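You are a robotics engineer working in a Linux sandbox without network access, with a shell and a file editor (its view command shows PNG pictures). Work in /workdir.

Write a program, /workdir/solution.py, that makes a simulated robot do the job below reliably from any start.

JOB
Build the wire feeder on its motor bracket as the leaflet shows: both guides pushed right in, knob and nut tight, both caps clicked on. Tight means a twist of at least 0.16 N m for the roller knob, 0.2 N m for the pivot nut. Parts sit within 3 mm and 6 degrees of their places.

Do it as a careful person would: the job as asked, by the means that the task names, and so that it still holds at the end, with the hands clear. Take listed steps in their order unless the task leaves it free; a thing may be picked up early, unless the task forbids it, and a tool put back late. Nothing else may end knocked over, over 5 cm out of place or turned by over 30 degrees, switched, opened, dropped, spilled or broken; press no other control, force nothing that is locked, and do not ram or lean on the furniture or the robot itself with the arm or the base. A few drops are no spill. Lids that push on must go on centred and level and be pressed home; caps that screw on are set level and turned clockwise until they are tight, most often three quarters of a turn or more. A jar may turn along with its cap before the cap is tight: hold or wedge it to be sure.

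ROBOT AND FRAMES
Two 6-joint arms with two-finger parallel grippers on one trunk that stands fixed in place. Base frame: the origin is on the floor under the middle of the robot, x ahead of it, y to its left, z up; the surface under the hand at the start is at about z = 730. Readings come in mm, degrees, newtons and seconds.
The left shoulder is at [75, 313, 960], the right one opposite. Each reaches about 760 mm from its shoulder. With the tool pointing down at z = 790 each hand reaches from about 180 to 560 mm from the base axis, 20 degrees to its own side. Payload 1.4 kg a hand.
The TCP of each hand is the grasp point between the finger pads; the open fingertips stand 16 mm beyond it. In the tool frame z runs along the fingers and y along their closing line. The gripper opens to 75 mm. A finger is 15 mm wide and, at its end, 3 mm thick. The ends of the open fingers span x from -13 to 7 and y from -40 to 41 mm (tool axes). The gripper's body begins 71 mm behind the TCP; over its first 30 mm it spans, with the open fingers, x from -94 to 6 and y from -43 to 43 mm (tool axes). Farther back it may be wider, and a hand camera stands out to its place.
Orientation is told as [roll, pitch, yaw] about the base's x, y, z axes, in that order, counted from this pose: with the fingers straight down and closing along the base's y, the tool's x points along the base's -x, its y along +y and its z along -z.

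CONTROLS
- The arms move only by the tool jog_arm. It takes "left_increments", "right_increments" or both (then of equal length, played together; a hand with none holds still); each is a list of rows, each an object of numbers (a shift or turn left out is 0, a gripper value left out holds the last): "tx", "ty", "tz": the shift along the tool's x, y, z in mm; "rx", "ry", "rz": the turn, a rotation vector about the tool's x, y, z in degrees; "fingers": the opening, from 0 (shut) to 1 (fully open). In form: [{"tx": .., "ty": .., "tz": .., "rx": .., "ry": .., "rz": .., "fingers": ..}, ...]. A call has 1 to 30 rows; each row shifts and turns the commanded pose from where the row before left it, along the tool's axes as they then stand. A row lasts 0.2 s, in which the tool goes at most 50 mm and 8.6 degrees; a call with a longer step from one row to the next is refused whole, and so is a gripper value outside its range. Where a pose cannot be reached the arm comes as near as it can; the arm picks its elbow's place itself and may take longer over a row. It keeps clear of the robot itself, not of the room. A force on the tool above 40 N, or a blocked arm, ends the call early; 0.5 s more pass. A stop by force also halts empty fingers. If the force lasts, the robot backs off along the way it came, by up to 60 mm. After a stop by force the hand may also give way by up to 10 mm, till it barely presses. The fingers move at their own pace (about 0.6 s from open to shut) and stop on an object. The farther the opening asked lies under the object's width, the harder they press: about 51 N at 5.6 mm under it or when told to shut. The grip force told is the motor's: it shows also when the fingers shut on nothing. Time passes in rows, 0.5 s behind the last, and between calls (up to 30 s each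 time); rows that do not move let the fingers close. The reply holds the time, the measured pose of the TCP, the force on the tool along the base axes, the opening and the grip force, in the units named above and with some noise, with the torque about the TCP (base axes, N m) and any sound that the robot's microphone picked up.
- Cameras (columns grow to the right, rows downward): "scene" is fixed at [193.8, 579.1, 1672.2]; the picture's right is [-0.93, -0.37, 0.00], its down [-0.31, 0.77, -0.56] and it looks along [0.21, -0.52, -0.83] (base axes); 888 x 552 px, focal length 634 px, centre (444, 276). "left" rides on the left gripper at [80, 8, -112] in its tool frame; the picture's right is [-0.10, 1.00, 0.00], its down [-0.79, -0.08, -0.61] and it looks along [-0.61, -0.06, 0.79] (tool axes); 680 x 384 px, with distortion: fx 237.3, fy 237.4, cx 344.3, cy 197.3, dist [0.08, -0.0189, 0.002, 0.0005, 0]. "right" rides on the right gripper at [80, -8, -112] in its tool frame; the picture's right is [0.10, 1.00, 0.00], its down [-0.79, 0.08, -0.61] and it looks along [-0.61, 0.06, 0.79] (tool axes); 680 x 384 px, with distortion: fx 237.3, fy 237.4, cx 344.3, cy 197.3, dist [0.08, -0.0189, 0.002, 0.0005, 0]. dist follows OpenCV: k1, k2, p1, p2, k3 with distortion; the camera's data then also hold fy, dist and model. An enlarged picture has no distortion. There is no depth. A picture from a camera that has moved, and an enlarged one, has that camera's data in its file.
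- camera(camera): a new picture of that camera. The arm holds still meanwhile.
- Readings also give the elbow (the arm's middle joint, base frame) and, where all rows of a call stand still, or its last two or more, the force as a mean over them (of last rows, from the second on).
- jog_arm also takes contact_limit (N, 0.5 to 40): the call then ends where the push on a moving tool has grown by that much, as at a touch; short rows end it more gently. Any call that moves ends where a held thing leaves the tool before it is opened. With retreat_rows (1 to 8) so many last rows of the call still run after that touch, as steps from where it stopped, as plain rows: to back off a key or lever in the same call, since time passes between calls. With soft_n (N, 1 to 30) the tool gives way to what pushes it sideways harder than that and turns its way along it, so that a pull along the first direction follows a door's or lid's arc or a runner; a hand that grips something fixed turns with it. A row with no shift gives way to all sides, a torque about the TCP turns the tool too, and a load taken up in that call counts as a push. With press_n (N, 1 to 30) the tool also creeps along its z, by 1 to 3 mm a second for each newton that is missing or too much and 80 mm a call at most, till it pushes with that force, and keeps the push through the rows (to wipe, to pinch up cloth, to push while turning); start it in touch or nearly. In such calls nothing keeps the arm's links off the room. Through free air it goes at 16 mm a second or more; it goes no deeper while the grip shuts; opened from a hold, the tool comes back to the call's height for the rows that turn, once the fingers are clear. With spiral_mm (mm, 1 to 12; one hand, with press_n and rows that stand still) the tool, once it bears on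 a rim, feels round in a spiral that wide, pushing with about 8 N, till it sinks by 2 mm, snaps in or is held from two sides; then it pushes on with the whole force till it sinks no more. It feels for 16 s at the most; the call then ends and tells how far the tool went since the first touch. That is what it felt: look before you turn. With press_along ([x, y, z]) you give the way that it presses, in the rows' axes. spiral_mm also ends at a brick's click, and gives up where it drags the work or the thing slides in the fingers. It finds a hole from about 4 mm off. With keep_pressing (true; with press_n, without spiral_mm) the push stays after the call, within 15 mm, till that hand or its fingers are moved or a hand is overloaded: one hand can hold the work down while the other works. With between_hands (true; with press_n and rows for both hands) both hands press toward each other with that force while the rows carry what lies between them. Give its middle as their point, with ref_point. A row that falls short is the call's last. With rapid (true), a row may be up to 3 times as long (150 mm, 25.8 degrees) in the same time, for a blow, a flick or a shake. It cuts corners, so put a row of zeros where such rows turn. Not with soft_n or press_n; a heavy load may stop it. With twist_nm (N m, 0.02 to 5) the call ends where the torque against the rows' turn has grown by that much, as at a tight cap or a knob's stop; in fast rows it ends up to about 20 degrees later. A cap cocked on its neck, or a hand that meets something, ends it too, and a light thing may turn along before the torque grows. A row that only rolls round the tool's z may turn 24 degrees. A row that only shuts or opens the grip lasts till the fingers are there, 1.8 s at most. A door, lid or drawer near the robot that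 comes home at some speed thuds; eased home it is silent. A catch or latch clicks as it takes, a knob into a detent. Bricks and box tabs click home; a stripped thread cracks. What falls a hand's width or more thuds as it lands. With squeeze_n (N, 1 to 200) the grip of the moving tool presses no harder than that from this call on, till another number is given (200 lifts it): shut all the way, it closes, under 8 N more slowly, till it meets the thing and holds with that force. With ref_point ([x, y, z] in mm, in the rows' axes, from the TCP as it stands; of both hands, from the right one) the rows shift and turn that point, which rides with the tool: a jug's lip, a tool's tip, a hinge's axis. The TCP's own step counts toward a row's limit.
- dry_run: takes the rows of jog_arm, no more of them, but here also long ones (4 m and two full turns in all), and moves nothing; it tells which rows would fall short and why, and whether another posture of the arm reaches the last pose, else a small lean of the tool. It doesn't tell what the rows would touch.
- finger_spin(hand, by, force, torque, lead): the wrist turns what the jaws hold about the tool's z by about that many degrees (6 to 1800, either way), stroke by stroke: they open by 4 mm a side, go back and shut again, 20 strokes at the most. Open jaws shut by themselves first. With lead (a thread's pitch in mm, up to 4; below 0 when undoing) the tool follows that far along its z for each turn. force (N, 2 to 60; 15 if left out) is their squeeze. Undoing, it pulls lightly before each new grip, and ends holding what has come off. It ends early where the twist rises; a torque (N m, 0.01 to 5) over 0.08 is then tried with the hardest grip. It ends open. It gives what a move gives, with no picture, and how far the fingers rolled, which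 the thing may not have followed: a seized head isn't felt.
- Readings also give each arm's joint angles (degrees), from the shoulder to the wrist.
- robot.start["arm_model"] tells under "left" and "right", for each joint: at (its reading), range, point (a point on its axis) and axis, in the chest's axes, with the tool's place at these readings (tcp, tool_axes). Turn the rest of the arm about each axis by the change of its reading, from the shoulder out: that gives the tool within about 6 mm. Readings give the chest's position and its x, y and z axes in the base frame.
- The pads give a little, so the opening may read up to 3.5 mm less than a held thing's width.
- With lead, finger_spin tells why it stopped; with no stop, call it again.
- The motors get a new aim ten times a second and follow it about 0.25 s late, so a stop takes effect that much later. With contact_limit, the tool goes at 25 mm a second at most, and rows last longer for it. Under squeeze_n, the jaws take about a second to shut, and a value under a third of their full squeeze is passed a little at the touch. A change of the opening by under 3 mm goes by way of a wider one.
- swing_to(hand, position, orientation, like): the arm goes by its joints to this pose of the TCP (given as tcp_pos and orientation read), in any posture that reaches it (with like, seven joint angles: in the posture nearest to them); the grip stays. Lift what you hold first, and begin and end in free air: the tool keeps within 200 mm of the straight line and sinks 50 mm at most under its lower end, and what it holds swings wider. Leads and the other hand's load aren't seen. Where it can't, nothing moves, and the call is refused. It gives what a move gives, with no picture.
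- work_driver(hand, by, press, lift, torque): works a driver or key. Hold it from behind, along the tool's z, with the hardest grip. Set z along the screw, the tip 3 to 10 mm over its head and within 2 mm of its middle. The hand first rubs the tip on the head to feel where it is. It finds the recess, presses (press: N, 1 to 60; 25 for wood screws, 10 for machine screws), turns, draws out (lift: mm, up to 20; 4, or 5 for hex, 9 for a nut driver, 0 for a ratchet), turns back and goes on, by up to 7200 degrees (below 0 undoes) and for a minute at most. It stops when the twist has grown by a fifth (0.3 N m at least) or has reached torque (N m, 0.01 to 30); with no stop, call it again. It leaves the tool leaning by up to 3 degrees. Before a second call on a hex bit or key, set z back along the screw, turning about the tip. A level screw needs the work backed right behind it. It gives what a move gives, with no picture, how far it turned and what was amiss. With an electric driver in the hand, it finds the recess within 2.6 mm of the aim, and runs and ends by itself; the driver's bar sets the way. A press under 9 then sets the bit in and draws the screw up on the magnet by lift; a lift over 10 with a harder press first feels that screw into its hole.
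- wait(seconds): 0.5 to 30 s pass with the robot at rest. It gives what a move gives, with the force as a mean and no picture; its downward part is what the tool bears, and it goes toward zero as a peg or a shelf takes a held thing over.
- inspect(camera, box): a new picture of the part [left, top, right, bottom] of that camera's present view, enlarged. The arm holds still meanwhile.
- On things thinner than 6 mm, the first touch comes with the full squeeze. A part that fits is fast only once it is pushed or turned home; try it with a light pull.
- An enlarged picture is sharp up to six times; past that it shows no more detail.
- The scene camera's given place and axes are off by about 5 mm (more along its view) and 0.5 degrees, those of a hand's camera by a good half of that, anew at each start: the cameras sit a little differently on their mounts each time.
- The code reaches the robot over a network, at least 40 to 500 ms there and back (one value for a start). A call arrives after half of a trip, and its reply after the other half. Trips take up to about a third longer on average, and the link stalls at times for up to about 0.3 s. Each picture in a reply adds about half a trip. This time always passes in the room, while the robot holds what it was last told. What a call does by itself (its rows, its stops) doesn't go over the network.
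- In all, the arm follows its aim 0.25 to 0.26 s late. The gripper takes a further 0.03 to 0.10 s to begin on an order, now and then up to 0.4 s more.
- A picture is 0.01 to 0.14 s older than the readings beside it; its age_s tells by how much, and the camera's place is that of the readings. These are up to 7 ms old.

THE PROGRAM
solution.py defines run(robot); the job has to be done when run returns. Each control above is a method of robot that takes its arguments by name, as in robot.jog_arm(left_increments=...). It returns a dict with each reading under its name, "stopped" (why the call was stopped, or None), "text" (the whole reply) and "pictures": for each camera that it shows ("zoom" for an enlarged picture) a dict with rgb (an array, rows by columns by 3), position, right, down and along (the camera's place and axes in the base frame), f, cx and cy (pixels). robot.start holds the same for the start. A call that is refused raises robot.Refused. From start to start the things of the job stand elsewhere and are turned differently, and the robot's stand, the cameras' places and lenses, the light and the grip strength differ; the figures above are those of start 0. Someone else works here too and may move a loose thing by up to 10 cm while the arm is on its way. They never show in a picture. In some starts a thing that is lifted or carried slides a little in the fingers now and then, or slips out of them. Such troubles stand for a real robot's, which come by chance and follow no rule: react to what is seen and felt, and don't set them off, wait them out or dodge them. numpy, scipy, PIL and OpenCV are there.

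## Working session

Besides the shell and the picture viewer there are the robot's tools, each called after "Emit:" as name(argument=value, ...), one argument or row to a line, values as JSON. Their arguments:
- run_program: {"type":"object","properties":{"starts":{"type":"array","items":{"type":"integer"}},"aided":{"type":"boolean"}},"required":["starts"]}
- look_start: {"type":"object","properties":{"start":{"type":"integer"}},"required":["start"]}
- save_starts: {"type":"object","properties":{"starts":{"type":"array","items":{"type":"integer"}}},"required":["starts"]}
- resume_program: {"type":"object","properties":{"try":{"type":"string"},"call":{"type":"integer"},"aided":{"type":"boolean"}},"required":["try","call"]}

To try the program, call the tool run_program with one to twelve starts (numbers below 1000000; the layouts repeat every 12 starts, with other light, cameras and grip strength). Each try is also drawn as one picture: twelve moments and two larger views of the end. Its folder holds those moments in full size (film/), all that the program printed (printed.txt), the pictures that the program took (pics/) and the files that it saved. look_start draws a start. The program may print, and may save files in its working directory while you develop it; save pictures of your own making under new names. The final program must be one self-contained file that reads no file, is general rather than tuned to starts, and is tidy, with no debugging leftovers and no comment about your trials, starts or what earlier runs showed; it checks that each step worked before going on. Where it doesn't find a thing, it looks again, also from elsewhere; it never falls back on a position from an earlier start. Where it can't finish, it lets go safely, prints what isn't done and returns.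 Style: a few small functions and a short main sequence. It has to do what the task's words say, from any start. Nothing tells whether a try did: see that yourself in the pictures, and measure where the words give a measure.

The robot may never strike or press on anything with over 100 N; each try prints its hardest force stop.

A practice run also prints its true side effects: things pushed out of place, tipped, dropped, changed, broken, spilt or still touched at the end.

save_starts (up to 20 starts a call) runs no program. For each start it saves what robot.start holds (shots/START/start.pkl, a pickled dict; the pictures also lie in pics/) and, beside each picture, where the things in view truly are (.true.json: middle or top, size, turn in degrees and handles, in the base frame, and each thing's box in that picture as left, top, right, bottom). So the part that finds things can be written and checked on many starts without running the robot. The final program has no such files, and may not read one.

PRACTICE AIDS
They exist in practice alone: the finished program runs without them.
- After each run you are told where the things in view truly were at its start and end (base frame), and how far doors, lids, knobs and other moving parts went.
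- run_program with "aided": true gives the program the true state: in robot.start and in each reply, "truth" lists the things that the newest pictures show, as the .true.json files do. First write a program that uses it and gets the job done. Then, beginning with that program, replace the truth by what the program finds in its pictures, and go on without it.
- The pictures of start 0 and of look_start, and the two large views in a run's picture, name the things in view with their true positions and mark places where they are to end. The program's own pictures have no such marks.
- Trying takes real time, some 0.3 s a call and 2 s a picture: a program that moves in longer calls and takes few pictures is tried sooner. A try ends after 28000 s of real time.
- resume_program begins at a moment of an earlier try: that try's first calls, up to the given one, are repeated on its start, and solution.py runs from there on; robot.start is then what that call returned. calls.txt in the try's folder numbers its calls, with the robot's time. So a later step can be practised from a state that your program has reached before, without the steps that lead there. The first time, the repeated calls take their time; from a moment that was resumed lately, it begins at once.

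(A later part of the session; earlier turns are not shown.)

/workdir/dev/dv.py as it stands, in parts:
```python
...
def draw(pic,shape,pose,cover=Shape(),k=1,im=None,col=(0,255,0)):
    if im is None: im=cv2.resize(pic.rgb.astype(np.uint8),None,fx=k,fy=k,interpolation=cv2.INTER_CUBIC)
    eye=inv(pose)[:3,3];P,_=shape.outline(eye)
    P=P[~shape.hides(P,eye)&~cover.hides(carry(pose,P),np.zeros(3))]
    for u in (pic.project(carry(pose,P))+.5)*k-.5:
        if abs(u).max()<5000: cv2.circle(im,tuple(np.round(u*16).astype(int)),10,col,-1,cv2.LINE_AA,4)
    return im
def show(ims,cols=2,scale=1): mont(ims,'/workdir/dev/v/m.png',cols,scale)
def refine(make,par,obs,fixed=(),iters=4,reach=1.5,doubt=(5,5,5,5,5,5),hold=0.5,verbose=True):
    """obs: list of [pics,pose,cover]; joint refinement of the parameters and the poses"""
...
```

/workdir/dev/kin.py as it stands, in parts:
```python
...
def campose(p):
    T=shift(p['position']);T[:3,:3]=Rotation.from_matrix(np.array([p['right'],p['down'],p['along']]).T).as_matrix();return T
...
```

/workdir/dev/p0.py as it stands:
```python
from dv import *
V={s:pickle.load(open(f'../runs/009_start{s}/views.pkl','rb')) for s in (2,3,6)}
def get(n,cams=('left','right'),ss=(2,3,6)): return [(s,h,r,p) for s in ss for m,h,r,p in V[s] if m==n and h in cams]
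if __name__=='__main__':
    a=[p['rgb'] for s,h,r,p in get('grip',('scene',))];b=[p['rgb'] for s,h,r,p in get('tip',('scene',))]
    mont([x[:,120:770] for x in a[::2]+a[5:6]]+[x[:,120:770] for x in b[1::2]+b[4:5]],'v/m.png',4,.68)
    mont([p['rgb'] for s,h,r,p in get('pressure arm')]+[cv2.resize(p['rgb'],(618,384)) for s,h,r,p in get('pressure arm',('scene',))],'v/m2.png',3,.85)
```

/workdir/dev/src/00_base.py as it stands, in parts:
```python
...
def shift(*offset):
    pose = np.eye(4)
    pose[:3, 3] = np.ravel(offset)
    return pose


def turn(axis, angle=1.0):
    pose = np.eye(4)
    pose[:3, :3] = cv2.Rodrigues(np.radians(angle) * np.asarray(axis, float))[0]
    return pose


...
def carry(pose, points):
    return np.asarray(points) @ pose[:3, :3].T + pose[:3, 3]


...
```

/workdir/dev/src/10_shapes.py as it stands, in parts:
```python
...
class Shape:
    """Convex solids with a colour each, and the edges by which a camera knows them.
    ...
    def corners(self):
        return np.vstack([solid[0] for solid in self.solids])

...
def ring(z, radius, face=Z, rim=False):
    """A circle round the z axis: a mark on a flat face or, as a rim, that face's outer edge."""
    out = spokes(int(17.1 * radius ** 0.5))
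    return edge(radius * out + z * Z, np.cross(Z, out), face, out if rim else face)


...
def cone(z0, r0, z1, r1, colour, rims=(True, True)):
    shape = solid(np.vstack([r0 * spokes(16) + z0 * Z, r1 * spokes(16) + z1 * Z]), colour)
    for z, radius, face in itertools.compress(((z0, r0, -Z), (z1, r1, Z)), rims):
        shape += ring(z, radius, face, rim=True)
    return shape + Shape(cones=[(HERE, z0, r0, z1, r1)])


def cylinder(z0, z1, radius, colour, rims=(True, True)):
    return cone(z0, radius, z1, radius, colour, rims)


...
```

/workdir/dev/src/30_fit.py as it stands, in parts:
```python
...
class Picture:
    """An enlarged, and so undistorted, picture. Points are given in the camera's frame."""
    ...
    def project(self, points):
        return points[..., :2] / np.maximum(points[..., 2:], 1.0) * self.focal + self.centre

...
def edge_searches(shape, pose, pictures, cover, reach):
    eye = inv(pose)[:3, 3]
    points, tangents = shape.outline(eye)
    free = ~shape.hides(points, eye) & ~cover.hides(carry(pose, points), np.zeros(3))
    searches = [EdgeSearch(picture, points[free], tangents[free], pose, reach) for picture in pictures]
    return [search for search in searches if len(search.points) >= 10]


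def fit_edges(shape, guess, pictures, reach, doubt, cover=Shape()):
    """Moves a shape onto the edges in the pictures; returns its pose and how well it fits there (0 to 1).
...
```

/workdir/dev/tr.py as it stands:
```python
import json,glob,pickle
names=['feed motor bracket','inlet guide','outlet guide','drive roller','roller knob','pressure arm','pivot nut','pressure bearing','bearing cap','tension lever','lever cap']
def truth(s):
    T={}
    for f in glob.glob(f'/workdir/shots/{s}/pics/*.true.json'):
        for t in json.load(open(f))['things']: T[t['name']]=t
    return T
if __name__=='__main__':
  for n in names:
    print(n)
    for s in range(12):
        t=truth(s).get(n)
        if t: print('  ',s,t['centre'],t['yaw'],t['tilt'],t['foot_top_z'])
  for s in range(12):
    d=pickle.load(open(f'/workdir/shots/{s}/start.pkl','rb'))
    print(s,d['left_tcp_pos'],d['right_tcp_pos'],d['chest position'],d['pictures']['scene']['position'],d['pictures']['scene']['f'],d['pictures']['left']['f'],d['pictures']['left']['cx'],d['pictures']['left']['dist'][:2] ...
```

```bash
cd /workdir/dev; cat > p3.py <<'E'
from p0 import *
import tr
def roller(r1,z2,rb,rb2,zb,g1,g0,h=12.):
    return cylinder(.8,z2,15,0)+cone(z2,15,h,r1,0,(0,1))+ring(h,rb)+ring(g1,15,Z,True)+ring(g0,15,Z,True)
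def bearing(r1,z2,ra,rb,rc,h=9.): return cylinder(.5,z2,13,0)+cone(z2,13,h,r1,0,(0,0))+ring(h,ra)+ring(h,rb)+ring(h,rc)
def knob(rk,k0,k1,rt,zt,r1): return cylinder(0,k0,8,0,(1,0))+cylinder(k0,k1,rk,0)+cylinder(14,zt,rt,0)+cone(zt,rt,17,r1,0,(0,1))
def nut(rk,k0,k1,r1,rb): return cylinder(0,k0,7,0,(1,0))+cylinder(k0,k1,rk,0)+cone(k1,rk,15,r1,0,(0,1))+ring(15,rb)
def cap(z0,g0,g1,z2,r1): return cylinder(z0,z2,7,0)+cone(z2,7,12,r1,0,(0,1))+ring(g0,7,Z,True)+ring(g1,7,Z,True)
def guide(h0,h1,rh,rs,zs,rt,rb,re): return cylinder(h0,h1,rh,0)+cone(h1,rh,18,re,0,(0,0))+ring(18,rb)+cylinder(zs,h0,rs,0,(0,0))+cone(-36,rt,zs,rs,0,(1,0))
def arm(rh,zh,rb,bw,bz,t0,t1,ty,tz,px,py,pr,pz,pt,f0,f1,f2,f3,fw,fz,fb):
    S=cylinder(0,zh,rh,0)+ring(zh,rb)+box((7,102),(-bw,bw),(0,bz),0)+box((t0,t1),(ty,-5),(0,tz),0)
    S+=(cylinder(tz,pz-1.1,pr,0,(0,1))+cone(pz-1.1,pr,pz,pt,0,(0,1))).at(shift(px,py,0))
    return S+box((f0,f3),(-fw,fw),(bz,fb),0)+box((f0,f1),(-fw,fw),(fb,fz),0)+box((f2,f3),(-fw,fw),(fb,fz),0)
def lever(re,he,rb,rr,s0,rs,h0,h1,rh):
    S=cylinder(6,s0,rr,0,(0,0))+cylinder(s0,h0,rs,0,(1,0))+cylinder(h0,h1,rh,0)
    return S.at(turn(X,-90))+cylinder(-he,he,re,0)+ring(he,rb)+ring(-he,rb,-Z)
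D={'drive roller':(roller,dict(r1=14.2,z2=11.2,rb=5.9,rb2=5.2,zb=11.2,g1=7.,g0=5.),(),shift(0,0,-6)),
 'pressure bearing':(bearing,dict(r1=12.4,z2=8.4,ra=10.8,rb=6.8,rc=4.4),('r1',),shift(0,0,-4.5)),
 'roller knob':(knob,dict(rk=13.5,k0=5.,k1=12.5,rt=12.5,zt=16.,r1=11.7),('rk',),shift(0,0,-8.5)),
 'pivot nut':(nut,dict(rk=12.5,k0=4.5,k1=13.5,r1=11.4,rb=3.6),('rk',),shift(0,0,-7.5)),
 'bearing cap':(cap,dict(z0=.4,g0=8.8,g1=9.8,z2=11.3,r1=6.3),(),shift(0,0,-6)),
 'lever cap':(cap,dict(z0=.4,g0=8.8,g1=9.8,z2=11.3,r1=6.3),(),shift(0,0,-6)),
 'inlet guide':(guide,dict(h0=.4,h1=17.4,rh=7.,rs=4.,zs=-27.,rt=2.,rb=2.8,re=6.4),('h1','re'),None),
 'outlet guide':(guide,dict(h0=.4,h1=17.4,rh=7.,rs=4.,zs=-27.,rt=2.,rb=2.8,re=6.4),('h1','re'),None),
 'pressure arm':(arm,dict(rh=9.,zh=14.,rb=4.7,bw=6.,bz=13.,t0=35.,t1=55.,ty=-31.,tz=7.,px=45.,py=-22.,pr=4.,pz=25.,pt=2.9,f0=83.,f1=88.,f2=96.,f3=101.,fw=6.,fz=29.,fb=20.),(),shift(-46.5,11,-14.5)),
 'tension lever':(lever,dict(re=8.,he=4.,rb=3.6,rr=3.,s0=72.,rs=7.,h0=80.5,h1=109.3,rh=10.),('h1',),None)}
OBS={}
for n,(make,par,fixed,C) in D.items():
    S=make(**par);obs=[]
    for s,h,r,p in get(n):
        t=tr.truth(s)[n];pic=Picture(p);W=shift(t['centre'])@turn(Z,t['yaw'])
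        if (s,n)==(6,'pressure arm') and len(obs)>8: W=shift(293,219,744)@turn(Z,-129)
        Cs=[C] if C is not None else [turn(Z,a)@turn(Y,-96)@shift(0,0,9) for a in(0,180)] if 'guide' in n else [turn(Z,a)@turn(X,4)@shift(0,-51,0) for a in(0,180)]
        g=cv2.GaussianBlur(pic.rgb,(0,0),2);gx,gy=cv2.Sobel(g,-1,1,0),cv2.Sobel(g,-1,0,1)
        maps=[np.pad(np.minimum(cv2.dilate(norm(gx*np.cos(a)+gy*np.sin(a),axis=2),np.ones((5,5))),60),400) for a in np.arange(8)*np.pi/8]
        cand=[]
        for c in Cs:
          for dz in(-6,0,6):
            G=shift(0,0,dz)@inv(kin.campose(p))@W@c;e=edge_searches(S,G,[pic],Shape(),1)
            if not e: continue
            e=e[0];k=np.round(np.arctan2(e.normals[:,1],e.normals[:,0])/np.pi*8).astype(int)%8
            sc=sum(maps[a][int(v)+250:int(v)+551:3,int(u)+250:int(u)+551:3] for a,(u,v) in zip(k,e.pixels))
            dv_,du=np.array(np.unravel_index(sc.argmax(),sc.shape))*3-150
            G=shift(du*G[2,3]/pic.focal,dv_*G[2,3]/pic.focal,0)@G
            cand+=[fit_edges(S,G,[pic],rc,(6,6,6,5,5,5)) for rc in(1.5,3)]
        T,q=max(cand,key=lambda x:x[1]);obs.append([[pic],T,Shape()]);print(round(q,2),end=' ')
    print(n);refine(make,par,obs,fixed,iters=8,reach=.9,hold=1.);OBS[n]=(par,obs)
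pickle.dump(OBS,open('p3.pkl','wb'))
def crop(n,i,k=1.5,w=440):
    par,obs=OBS[n];pic=obs[i][0][0];S=D[n][0](**par);u=pic.project(carry(obs[i][1],S.corners()));c=(u.max(0)+u.min(0))/2;k=w/(np.ptp(u,axis=0).max()+20)
    return cv2.getRectSubPix(draw(pic,S,obs[i][1],k=k),(w,w),tuple(map(float,c*k)))
show([crop(n,i) for n,i in (('drive roller',1),('drive roller',5),('pressure bearing',2),('roller knob',3),('pivot nut',3),('bearing cap',4),('outlet guide',1),('inlet guide',4),('pressure arm',5),('pressure arm',7),('pressure arm',1),('tension lever',5))],4)
E
time python3 p3.py
```

```text
0.83 0.79 0.59 0.84 0.8 0.72 drive roller
rms,q [0.07 0.82] r1=14.43 z2=11.26 rb=5.96 rb2=5.20 zb=11.20 g1=6.53 g0=4.62
0.72 0.16 0.74 0.7 0.8 0.67 pressure bearing
rms,q [0.09 0.64] r1=12.40 z2=8.60 ra=10.64 rb=6.54 rc=4.42
0.63 0.58 0.61 0.64 0.59 0.6 roller knob
rms,q [0.09 0.69] rk=13.50 k0=6.10 k1=13.49 rt=12.69 zt=16.13 r1=11.99
0.54 0.55 0.52 0.57 0.51 0.5 pivot nut
rms,q [0.06 0.78] rk=12.50 k0=5.54 k1=14.31 r1=11.92 rb=3.94
0.74 0.7 0.7 0.73 0.81 0.87 bearing cap
rms,q [0.05 0.9 ] z0=1.31 g0=9.23 g1=10.63 z2=12.00 r1=6.99
0.73 0.79 0.63 0.77 0.8 0.8 lever cap
rms,q [0.07 0.78] z0=0.42 g0=8.28 g1=9.54 z2=11.00 r1=6.35
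0.46 0.44 0.66 0.61 0.43 0.71 inlet guide
rms,q [0.07 0.6 ] h0=0.74 h1=17.40 rh=6.93 rs=3.98 zs=-27.90 rt=1.89 rb=2.93 re=6.40
0.48 0.56 0.41 0.5 0.31 0.52 outlet guide
rms,q [0.1  0.47] h0=0.96 h1=17.40 rh=6.95 rs=3.91 zs=-27.81 rt=1.65 rb=3.07 re=6.40
0.33 0.31 0.35 0.23 0.47 0.5 0.56 0.48 0.28 0.55 0.55 0.38 pressure arm
rms,q [0.14 0.47] rh=9.23 zh=13.31 rb=4.36 bw=6.21 bz=12.16 t0=35.34 t1=55.05 ty=-31.32 tz=6.88 px=45.15 py=-22.24 pr=3.95 pz=25.33 pt=2.74 f0=82.94 f1=88.38 f2=95.97 f3=101.55 fw=6.21 fz=28.54 fb=19.85
0.49 0.52 0.43 0.3 0.61 0.46 tension lever
rms,q [0.15 0.51] re=7.54 he=4.44 rb=3.48 rr=2.77 s0=72.16 rs=6.58 h0=80.66 h1=109.30 rh=9.77
real	0m16.569s
user	0m15.588s
sys	0m0.988s
```

View /workdir/dev/v/m.png

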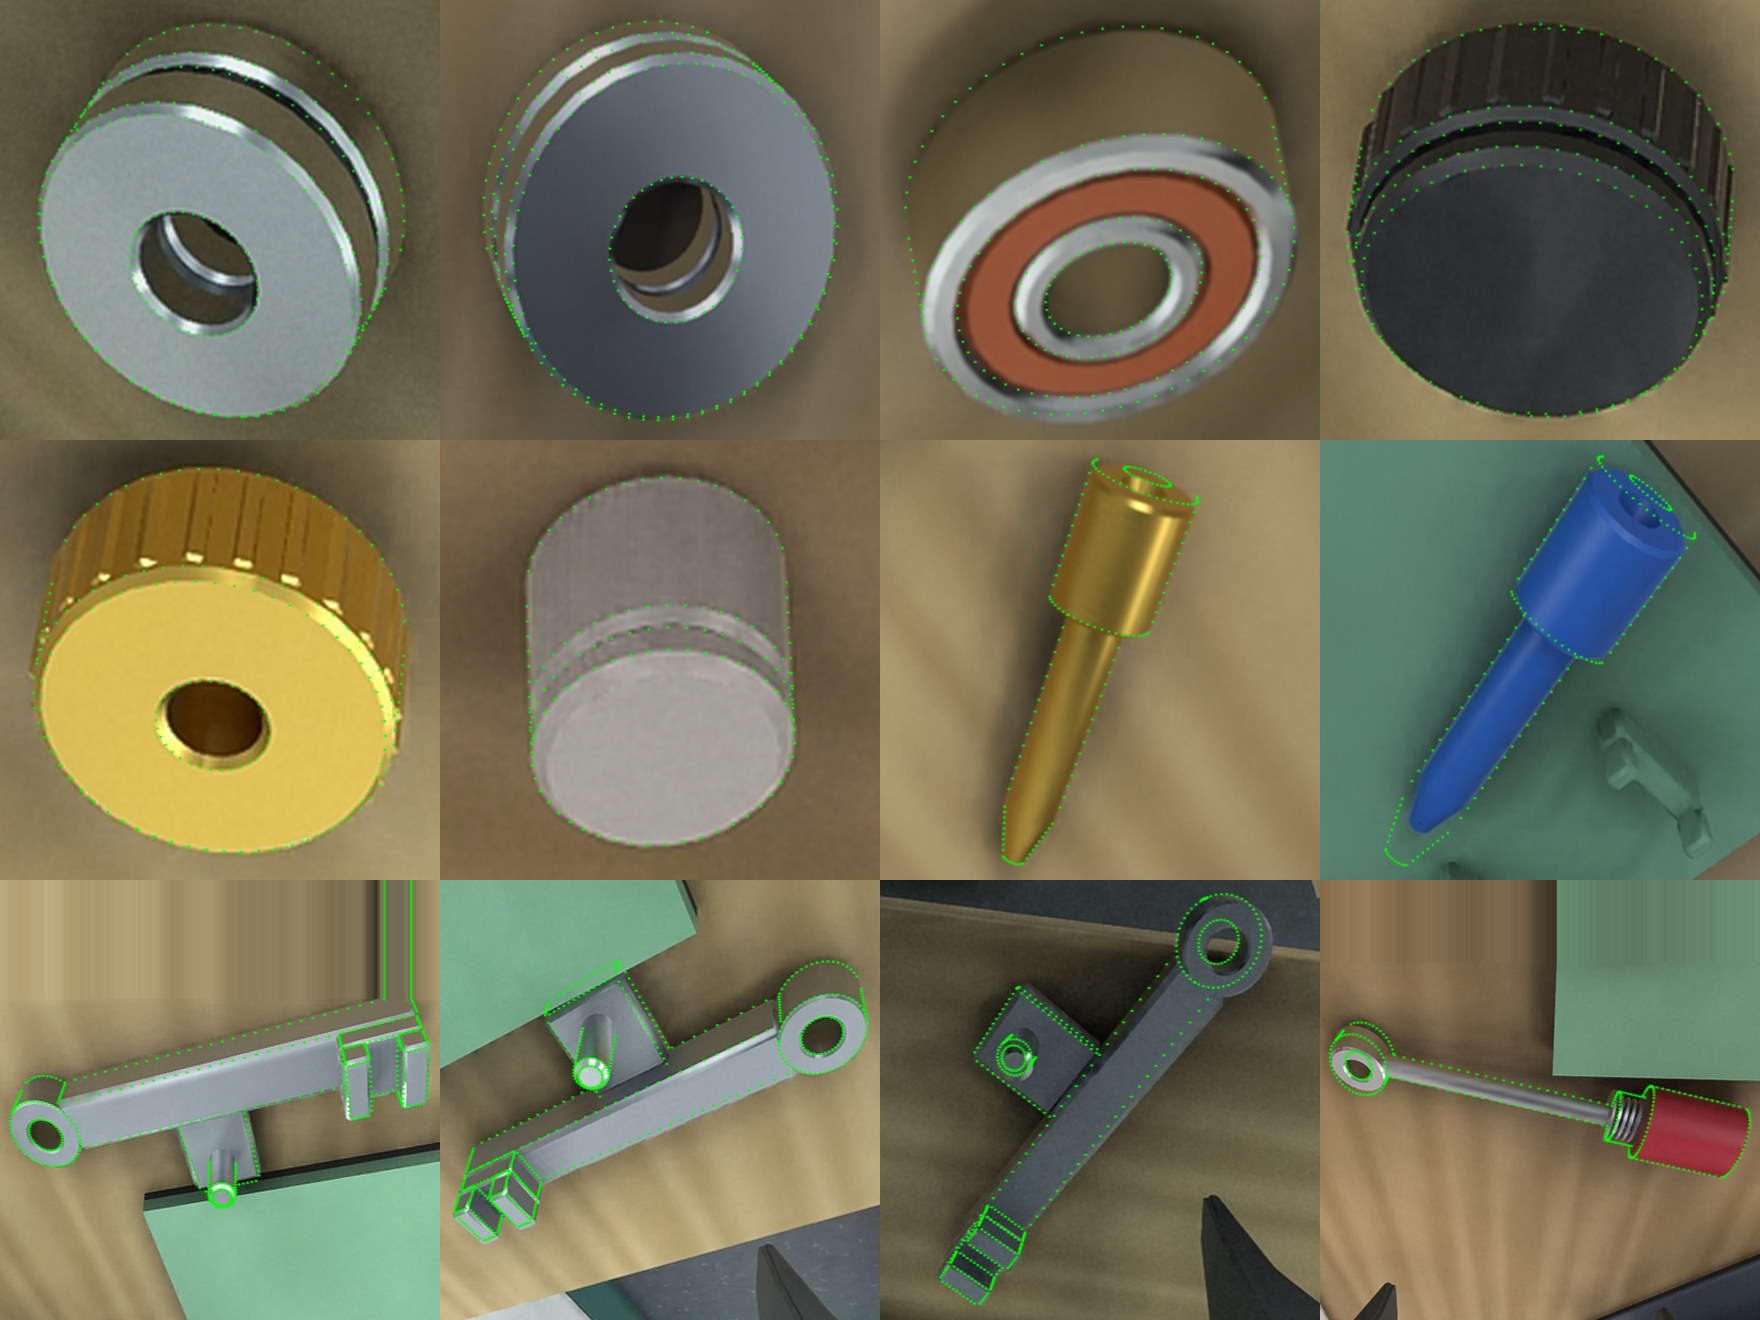

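```bash
cd /workdir && ls dev dev/src runs && cat dev/kin.py
```

```text
dev:
__pycache__
a1.py
a2.py
b0.py
b1.pkl
b1.py
build.py
c1.py
dv.py
g1.py
g2.py
k0.py
kin.py
mont.py
p0.py
p1.py
p2.pkl
p2.py
p3.pkl
p3.py
plot.py
sol.py
src
tr.py
v

dev/src:
00_base.py
10_shapes.py
30_fit.py

runs:
002_start9
003_start9
005_start0
005_start1
005_start2
006_start1
007_start2
007_start3
008_start2
008_start3
008_start6
009_start2
009_start3
009_start6
import numpy as np, pickle, time
from scipy.spatial.transform import Rotation
np.set_printoptions(precision=2,suppress=True,linewidth=170)
X,Y,Z=np.eye(3)
SIDE={'left':1.0,'right':-1.0}
DOWN=np.diag([-1.,1,-1,1])
LIM=np.array([[-145,145],[-88,118],[14,175],[-88,88],[-88,88],[-118,118.]])
def turn(axis,deg):
    T=np.eye(4);T[:3,:3]=Rotation.from_rotvec(np.asarray(axis,float)*np.radians(deg)).as_matrix();return T
def shift(*v):
    T=np.eye(4);T[:3,3]=np.ravel(v);return T
inv=np.linalg.inv
def pose(p,rpy):
    T=shift(p);T[:3,:3]=Rotation.from_euler('xyz',rpy,degrees=True).as_matrix();return T@DOWN
def rpy(T): return Rotation.from_matrix((T@DOWN)[:3,:3]).as_euler('xyz',degrees=True)
def tw(T): return np.r_[T[:3,3],Rotation.from_matrix(T[:3,:3]).as_rotvec(degrees=True)]
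def untw(v):
    T=shift(v[:3]);T[:3,:3]=Rotation.from_rotvec(v[3:],degrees=True).as_matrix();return T
def frames(h,q):
    A=shift(60,300*SIDE[h],960)@turn(Z,q[0]);B=A@shift(20,0,0)@turn(Y,q[1]);C=B@shift(0,0,264)@turn(Y,q[2]-90)
    D=C@shift(245,0,60)@turn(Y,q[3]-90);E=D@shift(0,0,-74)@turn(X,q[4]);F=E@turn(Z,q[5])
    return A,B,C,D,E,F,F@DOWN@shift(44,0,166.3)
def fk(h,q): return frames(h,q)[-1]
def ik(h,T):
    T=np.asarray(T)
    w=T[...,:3,3]-T[...,:3,:3]@[44,0,166.3]-[60,300*SIDE[h],960]
    az=np.arctan2(w[...,1],w[...,0]);c,s=np.cos(az)[...,None],np.sin(az)[...,None]
    R=(T@DOWN)[...,:3,:3]
    m0=c*R[...,0,:]+s*R[...,1,:];m1=c*R[...,1,:]-s*R[...,0,:]
    ph=np.arctan2(m0[...,2],R[...,2,2]);r6=np.arcsin(np.clip(-m1[...,2],-1,1));r7=np.arctan2(m1[...,0],m1[...,1])
    r=np.hypot(w[...,0],w[...,1])-20+74*np.sin(ph);z=w[...,2]+74*np.cos(ph)
    a,b=264,np.hypot(245,60)
    with np.errstate(invalid='ignore'):
        bend=np.arccos((r*r+z*z-a*a-b*b)/(2*a*b))
    q2=np.arctan2(r,z)-np.arctan2(b*np.sin(bend),a+b*np.cos(bend))
    q4=bend+np.arctan2(60,245)
    return np.degrees(np.stack([az,q2,q4,ph-q2-q4+np.pi,r6,r7],-1))
def ok(q,m=0): return np.all((q>LIM[:,0]+m)&(q<LIM[:,1]-m),-1)
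def jread(h,r):
    j=r[h+'_joint angles'];s=SIDE[h]
    return np.array([-s*j[0],j[1],j[3],j[4],s*(j[5]-90),s*j[6]])
def read(h,r): return pose(r[h+'_tcp_pos'],r[h+'_orientation'])
class Arm:
    def __init__(s,robot,h):
        s.robot=robot;s.h=h;s.r=robot.start;s.cmd=read(h,s.r);s.log=[]
    def note(s,r,tag):
        s.r=r;s.log.append((tag,s.cmd.copy(),{k:v for k,v in r.items() if k not in('pictures','text')}))
        if r['stopped']: print('STOP',r['stopped'])
        return r
    @property
    def now(s): return read(s.h,s.r)
    def swing(s,T,tag='swing'):
        r=s.robot.swing_to(hand=s.h,position=T[:3,3].tolist(),orientation=rpy(T).tolist());s.cmd=T.copy();return s.note(r,tag)
    def path(s,Ts,tag='',fingers=None,**kw):
        rows=[]
        for T in Ts:
            rows.append(dict(zip(('tx','ty','tz','rx','ry','rz'),map(float,tw(inv(s.cmd)@T)))));s.cmd=T.copy()
        if fingers is not None: rows[0]['fingers']=fingers
        return s.note(s.robot.jog_arm(**{s.h+'_increments':rows},**kw),tag)
    def line(s,T,step=40,tag='',**kw):
        v=tw(inv(s.cmd)@T);n=int(max(1,np.ceil(max(np.linalg.norm(v[:3])/step,np.linalg.norm(v[3:])/8))))
        return s.path([s.cmd@untw(v*(i+1)/n) for i in range(n)],tag,**kw)
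if __name__=='__main__':
    for s in range(3):
        d=pickle.load(open(f'/workdir/shots/{s}/start.pkl','rb'))
        for h in SIDE: print(jread(h,d),ik(h,read(h,d)),tw(inv(fk(h,ik(h,read(h,d))))@read(h,d)))
import cv2
def campose(p):
    T=shift(p['position']);T[:3,:3]=Rotation.from_matrix(np.array([p['right'],p['down'],p['along']]).T).as_matrix();return T
def mount(robot,h): return inv(read(h,robot.start))@campose(robot.start['pictures'][h])
def zoom(robot,cam,pc,k):
    p=robot.start['pictures'][cam];H,W=p['rgb'].shape[:2]
    K=np.array([[p['f'],0,p['cx']],[0,p.get('fy',p['f']),p['cy']],[0,0,1]])
    u,v=cv2.projectPoints(np.array([pc[:3]],float),np.zeros(3),np.zeros(3),K,p.get('dist',np.zeros(5)))[0].ravel()
    w,hh=W/k/2,H/k/2
    u=np.clip(u,w,W-w);v=np.clip(v,hh,H-hh)
    return robot.inspect(camera=cam,box=[float(u-w),float(v-hh),float(u+w),float(v+hh)])['pictures']['zoom']
```

```bash
cd /workdir && cat dev/src/*.py dev/build.py dev/dv.py dev/mont.py dev/tr.py
```

```text
"""Builds the wire feeder on its motor bracket, in the leaflet's order.

The joint readings are only good to some millimetres and degrees, so all fine work is done relative to the
hand cameras: simple shape models of the bracket and of the parts are fitted to the edges in their pictures.
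Poses are 4 x 4 matrices; units are mm, degrees, newtons and seconds.
"""
import itertools
from dataclasses import dataclass

import cv2
import numpy as np
from numpy.linalg import inv, norm
from scipy.optimize import least_squares
from scipy.spatial import ConvexHull, cKDTree
from scipy.spatial.transform import Rotation

X, Y, Z = np.eye(3)
HERE = np.eye(4)
TABLE = 730.0


class Trouble(Exception):
    """A step did not work out; the message says how."""


# ---------------------------------------------------------------------------------------------- poses

def shift(*offset):
    pose = np.eye(4)
    pose[:3, 3] = np.ravel(offset)
    return pose


def turn(axis, angle=1.0):
    pose = np.eye(4)
    pose[:3, :3] = cv2.Rodrigues(np.radians(angle) * np.asarray(axis, float))[0]
    return pose


def from_step(step):
    return shift(step[:3]) @ turn(step[3:])


def to_step(pose):
    return np.r_[pose[:3, 3], Rotation.from_matrix(pose[:3, :3]).as_rotvec(degrees=True)]


def carry(pose, points):
    return np.asarray(points) @ pose[:3, :3].T + pose[:3, 3]


def unit(vector):
    return vector / np.maximum(norm(vector, axis=-1, keepdims=True), 1e-12)


def angle_between(a, b):
    return np.degrees(np.arctan2(norm(np.cross(a, b)), np.dot(a, b)))


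def aimed(pose, axis, direction):
    """The pose, turned on the spot by the least that makes its own `axis` point along `direction`."""
    now = pose[:3, :3] @ axis
    swing = turn(unit(np.cross(now, direction)), angle_between(now, direction))
    return shift(pose[:3, 3]) @ swing @ shift(-pose[:3, 3]) @ pose
# ---------------------------------------------------------------------------------------------- shapes

class Shape:
    """Convex solids with a colour each, and the edges by which a camera knows them.

    An edge sample is a point, its tangent and the normals of the faces on both sides. A cone is kept
    as its frame and end circles, since its outline depends on the view.
    """

    def __init__(self, solids=(), edges=np.zeros((0, 4, 3)), cones=()):
        self.solids, self.edges, self.cones = list(solids), edges, list(cones)

    def __add__(self, other):
        return Shape(self.solids + other.solids, np.vstack([self.edges, other.edges]), self.cones + other.cones)

    def at(self, pose):
        edges = self.edges @ pose[:3, :3].T
        edges[:, 0] += pose[:3, 3]
        back = inv(pose)
        solids = [(carry(pose, corners), planes @ back, colour) for corners, planes, colour in self.solids]
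        return Shape(solids, edges, [(pose @ frame, *ends) for frame, *ends in self.cones])

    def plain(self):
        """The same solids without their edges."""
        return Shape(self.solids)

    def corners(self):
        return np.vstack([solid[0] for solid in self.solids])

    def hides(self, points, eye):
        """Which of the points cannot be seen from the eye."""
        hidden = np.zeros(len(points), bool)
        for _, planes, _ in self.solids:
            start = planes[:, :3] @ points.T + planes[:, 3:] + 0.1
            end = (planes[:, :3] @ eye + planes[:, 3] + 0.1)[:, None]
            crossing = start / (start - end + 1e-9)
            enters = np.where(start > 0, np.where(end > 0, 2, crossing), 0).max(0)
            hidden |= enters < np.where(end > 0, crossing, 1).min(0)
        return hidden

    def distance(self, points):
        """About how far each point is from the shape; below zero inside it."""
        flat = points.reshape(-1, 3)
        nearest = np.full(len(flat), 20.0)
        for corners, planes, _ in self.solids:
            near = np.all((flat > corners.min(0) - 20) & (flat < corners.max(0) + 20), 1)
            nearest[near] = np.minimum(nearest[near], (flat[near] @ planes[:, :3].T + planes[:, 3]).max(1))
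        return nearest.reshape(points.shape[:-1])

    def outline(self, eye):
        """Points and tangents of the edges and rounded outlines that face the eye."""
        facing = np.einsum('nij,nj->ni', self.edges[:, 2:], unit(eye - self.edges[:, 0])).max(1) > 0.1
        samples = [self.edges[facing, :2]]
        for frame, z0, r0, z1, r1 in self.cones:
            x, y, z = (eye - frame[:3, 3]) @ frame[:3, :3]
            graze = (r0 + (r1 - r0) * (z - z0) / (z1 - z0)) / np.hypot(x, y)
            for side in (-1, 1) if abs(graze) < 0.8 else ():
                angle = np.arctan2(y, x) + side * np.arccos(graze)
                out = np.array([np.cos(angle), np.sin(angle), 0])
                samples.append(line(*carry(frame, [r0 * out + z0 * Z, r1 * out + z1 * Z])).edges[:, :2])
        samples = np.vstack(samples)
        return samples[:, 0], samples[:, 1]


def edge(points, tangents, face, other_face):
    return Shape(edges=np.stack(np.broadcast_arrays(points, tangents, face, other_face), 1))


def line(start, end, face=Z, other_face=Z):
    span = np.subtract(end, start)
    count = int(min(norm(span) * 1.25, 3.1 * norm(span) ** 0.5))
    return edge(start + np.outer(np.arange(1, count + 1) / (count + 1), span), unit(span), face, other_face)


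def spokes(count):
    angles = np.arange(count) * 2 * np.pi / count
    return np.c_[np.cos(angles), np.sin(angles), np.zeros(count)]


def ring(z, radius, face=Z, rim=False):
    """A circle round the z axis: a mark on a flat face or, as a rim, that face's outer edge."""
    out = spokes(int(17.1 * radius ** 0.5))
    return edge(radius * out + z * Z, np.cross(Z, out), face, out if rim else face)


def solid(corners, colour):
    corners = np.array(corners, float)
    return Shape([(corners, np.unique(ConvexHull(corners).equations.round(5), axis=0), colour)])


def box(xs, ys, zs, colour):
    corners = np.array(list(itertools.product(xs, ys, zs)), float)
    shape = solid(corners, colour)
    for a, b in itertools.combinations(corners, 2):
        if np.count_nonzero(a - b) == 1:
            shape += line(a, b, *np.diag(np.sign(a - corners.mean(0)))[a == b])
    return shape


def cone(z0, r0, z1, r1, colour, rims=(True, True)):
    shape = solid(np.vstack([r0 * spokes(16) + z0 * Z, r1 * spokes(16) + z1 * Z]), colour)
    for z, radius, face in itertools.compress(((z0, r0, -Z), (z1, r1, Z)), rims):
        shape += ring(z, radius, face, rim=True)
    return shape + Shape(cones=[(HERE, z0, r0, z1, r1)])


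def cylinder(z0, z1, radius, colour, rims=(True, True)):
    return cone(z0, radius, z1, radius, colour, rims)


def joined(shapes):
    return sum(shapes, Shape())
# ---------------------------------------------------------------------------------------------- edge fitting

class Picture:
    """An enlarged, and so undistorted, picture. Points are given in the camera's frame."""

    def __init__(self, data):
        self.rgb = data['rgb'].astype(np.float32)
        self.focal = data['f']
        self.centre = np.array([data['cx'], data['cy']]) - 0.5
        self.size = np.array(self.rgb.shape[1::-1])

    def project(self, points):
        return points[..., :2] / np.maximum(points[..., 2:], 1.0) * self.focal + self.centre

    def rays(self, pixels):
        flat = (np.asarray(pixels) - self.centre) / self.focal
        return np.concatenate([flat, np.ones_like(flat[..., :1])], -1)

    def shows(self, pixels, margin=2):
        return np.all((pixels > margin) & (pixels < self.size - 1 - margin), -1)

    def steps_across(self, pixels, normals, reach):
        """Offsets and strengths (0 to 1) of the colour steps on short lines through the pixels."""
        pace = max(1.0, reach / 10)
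        offsets = np.arange(-np.ceil(reach / pace) - 2, np.ceil(reach / pace) + 3) * pace
        smooth = cv2.GaussianBlur(self.rgb, (0, 0), 0.8 * pace)
        lines = pixels[:, None] + offsets[:, None] * normals[:, None]
        beside = 1.5 * pace * normals[:, None, ::-1] * [1, -1]
        colours = sum(cv2.remap(smooth, (lines + k * beside).astype(np.float32), None, cv2.INTER_LINEAR,
                                borderMode=cv2.BORDER_REPLICATE) for k in (-1, 0, 1)) / 3
        slope = norm(colours[:, 2:] - colours[:, :-2], axis=2)
        before, here, after = slope[:, :-2], slope[:, 1:-1], slope[:, 2:]
        strength = np.where((here > before) & (here >= after), np.maximum(here - 5, 0), 0)
        finer = np.clip(0.5 * (after - before) / np.maximum(2 * here - before - after, 1e-6), -1, 1)
        return offsets[2:-2] + finer * pace, strength / (strength + 20)


class EdgeSearch:
    """The visible edge samples of a shape at a pose, with the colour steps that a picture has near each."""

    def __init__(self, picture, points, tangents, pose, reach):
        pixels = picture.project(carry(pose, points))
        along = unit(picture.project(carry(pose, points + 0.1 * tangents)) - pixels)
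        shown = picture.shows(pixels)
        self.picture, self.points, self.pixels = picture, points[shown], pixels[shown]
        self.normals = along[shown, ::-1] * [1, -1]
        if shown.any():
            self.scale = picture.focal / np.median(carry(pose, self.points)[:, 2])
            self.offsets, self.strengths = picture.steps_across(self.pixels, self.normals, max(3, reach * self.scale))

    def match(self, pose, spread):
        """For each sample: how far its likeliest edge lies (mm), its weight, and how a small step moves it."""
        seen = carry(pose, self.points)
        gaps = self.offsets - np.sum((self.picture.project(seen) - self.pixels) * self.normals, 1, keepdims=True)
        likely = self.strengths * np.exp(-0.5 * (gaps / max(spread * self.scale, 0.6)) ** 2)
        best = np.arange(len(gaps)), likely.argmax(1)
        push = np.c_[self.normals, -np.sum(self.normals * seen[:, :2], 1) / seen[:, 2]]
        push = (push * self.picture.focal / seen[:, 2:] / self.scale) @ pose[:3, :3]
        return gaps[best] / self.scale, likely[best], np.c_[push, np.radians(np.cross(self.points, push))]


def edge_searches(shape, pose, pictures, cover, reach):
    eye = inv(pose)[:3, 3]
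    points, tangents = shape.outline(eye)
    free = ~shape.hides(points, eye) & ~cover.hides(carry(pose, points), np.zeros(3))
    searches = [EdgeSearch(picture, points[free], tangents[free], pose, reach) for picture in pictures]
    return [search for search in searches if len(search.points) >= 10]


def fit_edges(shape, guess, pictures, reach, doubt, cover=Shape()):
    """Moves a shape onto the edges in the pictures; returns its pose and how well it fits there (0 to 1).

    `reach` is how far off the edges may lie, `doubt` how far off the guess may be along and about the shape's
    own axes, and `cover` what else stands before the camera.
    """
    pose, quality = guess, 0.0
    hold = np.diag(1 / np.square(doubt, dtype=float))
    for span in np.geomspace(reach, 0.6, 2 + int(np.log2(reach / 0.6))):
        searches = edge_searches(shape, pose, pictures, cover, span)
        if not searches:
            return guess, 0.0
        for spread in span * np.array([0.6, 0.45, 0.35, 0.25]):
            gaps, weights, moves = map(np.concatenate, zip(*(s.match(pose, spread) for s in searches)))
            weighted = moves.T * weights / (2 * spread) ** 2
            strayed = to_step(inv(guess) @ pose)
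            pose = pose @ from_step(np.linalg.solve(weighted @ moves + hold, weighted @ gaps - hold @ strayed))
            quality = np.minimum(2 * weights, 1).mean()
    return pose, quality
import glob,sys
src='\n\n'.join(open(f).read().rstrip('\n')+'\n' for f in sorted(glob.glob('/workdir/dev/src/*.py')))
open('/workdir/dev/sol.py','w').write(src)
import os;os.environ["OPENBLAS_NUM_THREADS"]="1"
import pickle,json,glob,time,sys
import numpy as np,cv2
from sol import *
import kin
from mont import mont
def draw(pic,shape,pose,cover=Shape(),k=1,im=None,col=(0,255,0)):
    if im is None: im=cv2.resize(pic.rgb.astype(np.uint8),None,fx=k,fy=k,interpolation=cv2.INTER_CUBIC)
    eye=inv(pose)[:3,3];P,_=shape.outline(eye)
    P=P[~shape.hides(P,eye)&~cover.hides(carry(pose,P),np.zeros(3))]
    for u in (pic.project(carry(pose,P))+.5)*k-.5:
        if abs(u).max()<5000: cv2.circle(im,tuple(np.round(u*16).astype(int)),10,col,-1,cv2.LINE_AA,4)
    return im
def show(ims,cols=2,scale=1): mont(ims,'/workdir/dev/v/m.png',cols,scale)
def refine(make,par,obs,fixed=(),iters=4,reach=1.5,doubt=(5,5,5,5,5,5),hold=0.5,verbose=True):
    """obs: list of [pics,pose,cover]; joint refinement of the parameters and the poses"""
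    keys=[k for k in par if k not in fixed]
    for it in range(iters):
        sp=reach*(0.25**(it/max(1,iters-1)))
        S=make(**par);SS=[make(**{**par,k:par[k]+1e-4}) for k in keys]
        H=np.eye(len(keys))*hold;g=np.zeros(len(keys));res=[];keep=[]
        for o in obs:
            pics,pose,cover=o;eye=inv(pose)[:3,3];P,Tn=S.outline(eye)
            D=[]
            for s in SS:
                Q=s.outline(eye)[0];D.append((Q-P)/1e-4 if Q.shape==P.shape else P*0)
            D=np.array(D);D[:,np.abs(D).max((0,2))>5]=0
            free=~S.hides(P,eye)&~cover.hides(carry(pose,P),np.zeros(3))
            A=np.zeros((6+len(keys),)*2);b=np.zeros(6+len(keys));A[:6,:6]=np.diag(.05/np.square(doubt))
            for pic in pics:
                f=free&pic.shows(pic.project(carry(pose,P)))
                if f.sum()<10: continue
                e=EdgeSearch(pic,P[f],Tn[f],pose,sp*2);gaps,w,J=e.match(pose,sp*.6)
                J=np.c_[J,np.einsum('ni,kni->nk',J[:,:3],D[:,f])]
                A+=(J.T*w)@J;b+=(J.T*w)@gaps;res.append((np.sqrt((w*gaps**2).sum()/w.sum()),np.minimum(2*w,1).mean()))
            Ai=inv(A[:6,:6]);H+=A[6:,6:]-A[6:,:6]@Ai@A[:6,6:];g+=b[6:]-A[6:,:6]@Ai@b[:6];keep.append((o,Ai,A[:6,6:],b[:6]))
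        d=np.linalg.solve(H,g)
        for o,Ai,C,b in keep: o[1]=o[1]@from_step(Ai@(b-C@d))
        for k,v in zip(keys,d): par[k]+=v
    if verbose: print('rms,q',np.mean(res,0),' '.join(f'{k}={v:.2f}' for k,v in par.items()))
    return par
import sys
from PIL import Image, ImageDraw
def mont(fs,out,cols=2,scale=1.0,label=True):
    ims=[Image.open(f).convert('RGB') if isinstance(f,str) else Image.fromarray(f) for f in fs]
    ims=[i.resize((int(i.width*scale),int(i.height*scale)),Image.LANCZOS) for i in ims]
    w=max(i.width for i in ims);h=max(i.height for i in ims)
    W=Image.new('RGB',(w*min(cols,len(ims)),h*((len(ims)+cols-1)//cols)))
    for k,i in enumerate(ims):
        if label and isinstance(fs[k],str): ImageDraw.Draw(i).text((3,3),fs[k].split('/')[-1],fill=(255,255,0))
        W.paste(i,((k%cols)*w,(k//cols)*h))
    W.save(out)
if __name__=='__main__':
    mont(sys.argv[3:],'/workdir/dev/v/m.png',int(sys.argv[1]),float(sys.argv[2]))
import json,glob,pickle
names=['feed motor bracket','inlet guide','outlet guide','drive roller','roller knob','pressure arm','pivot nut','pressure bearing','bearing cap','tension lever','lever cap']
def truth(s):
    T={}
    for f in glob.glob(f'/workdir/shots/{s}/pics/*.true.json'):
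        for t in json.load(open(f))['things']: T[t['name']]=t
    return T
if __name__=='__main__':
  for n in names:
    print(n)
    for s in range(12):
        t=truth(s).get(n)
        if t: print('  ',s,t['centre'],t['yaw'],t['tilt'],t['foot_top_z'])
  for s in range(12):
    d=pickle.load(open(f'/workdir/shots/{s}/start.pkl','rb'))
    print(s,d['left_tcp_pos'],d['right_tcp_pos'],d['chest position'],d['pictures']['scene']['position'],d['pictures']['scene']['f'],d['pictures']['left']['f'],d['pictures']['left']['cx'],d['pictures']['left']['dist'][:2])
```

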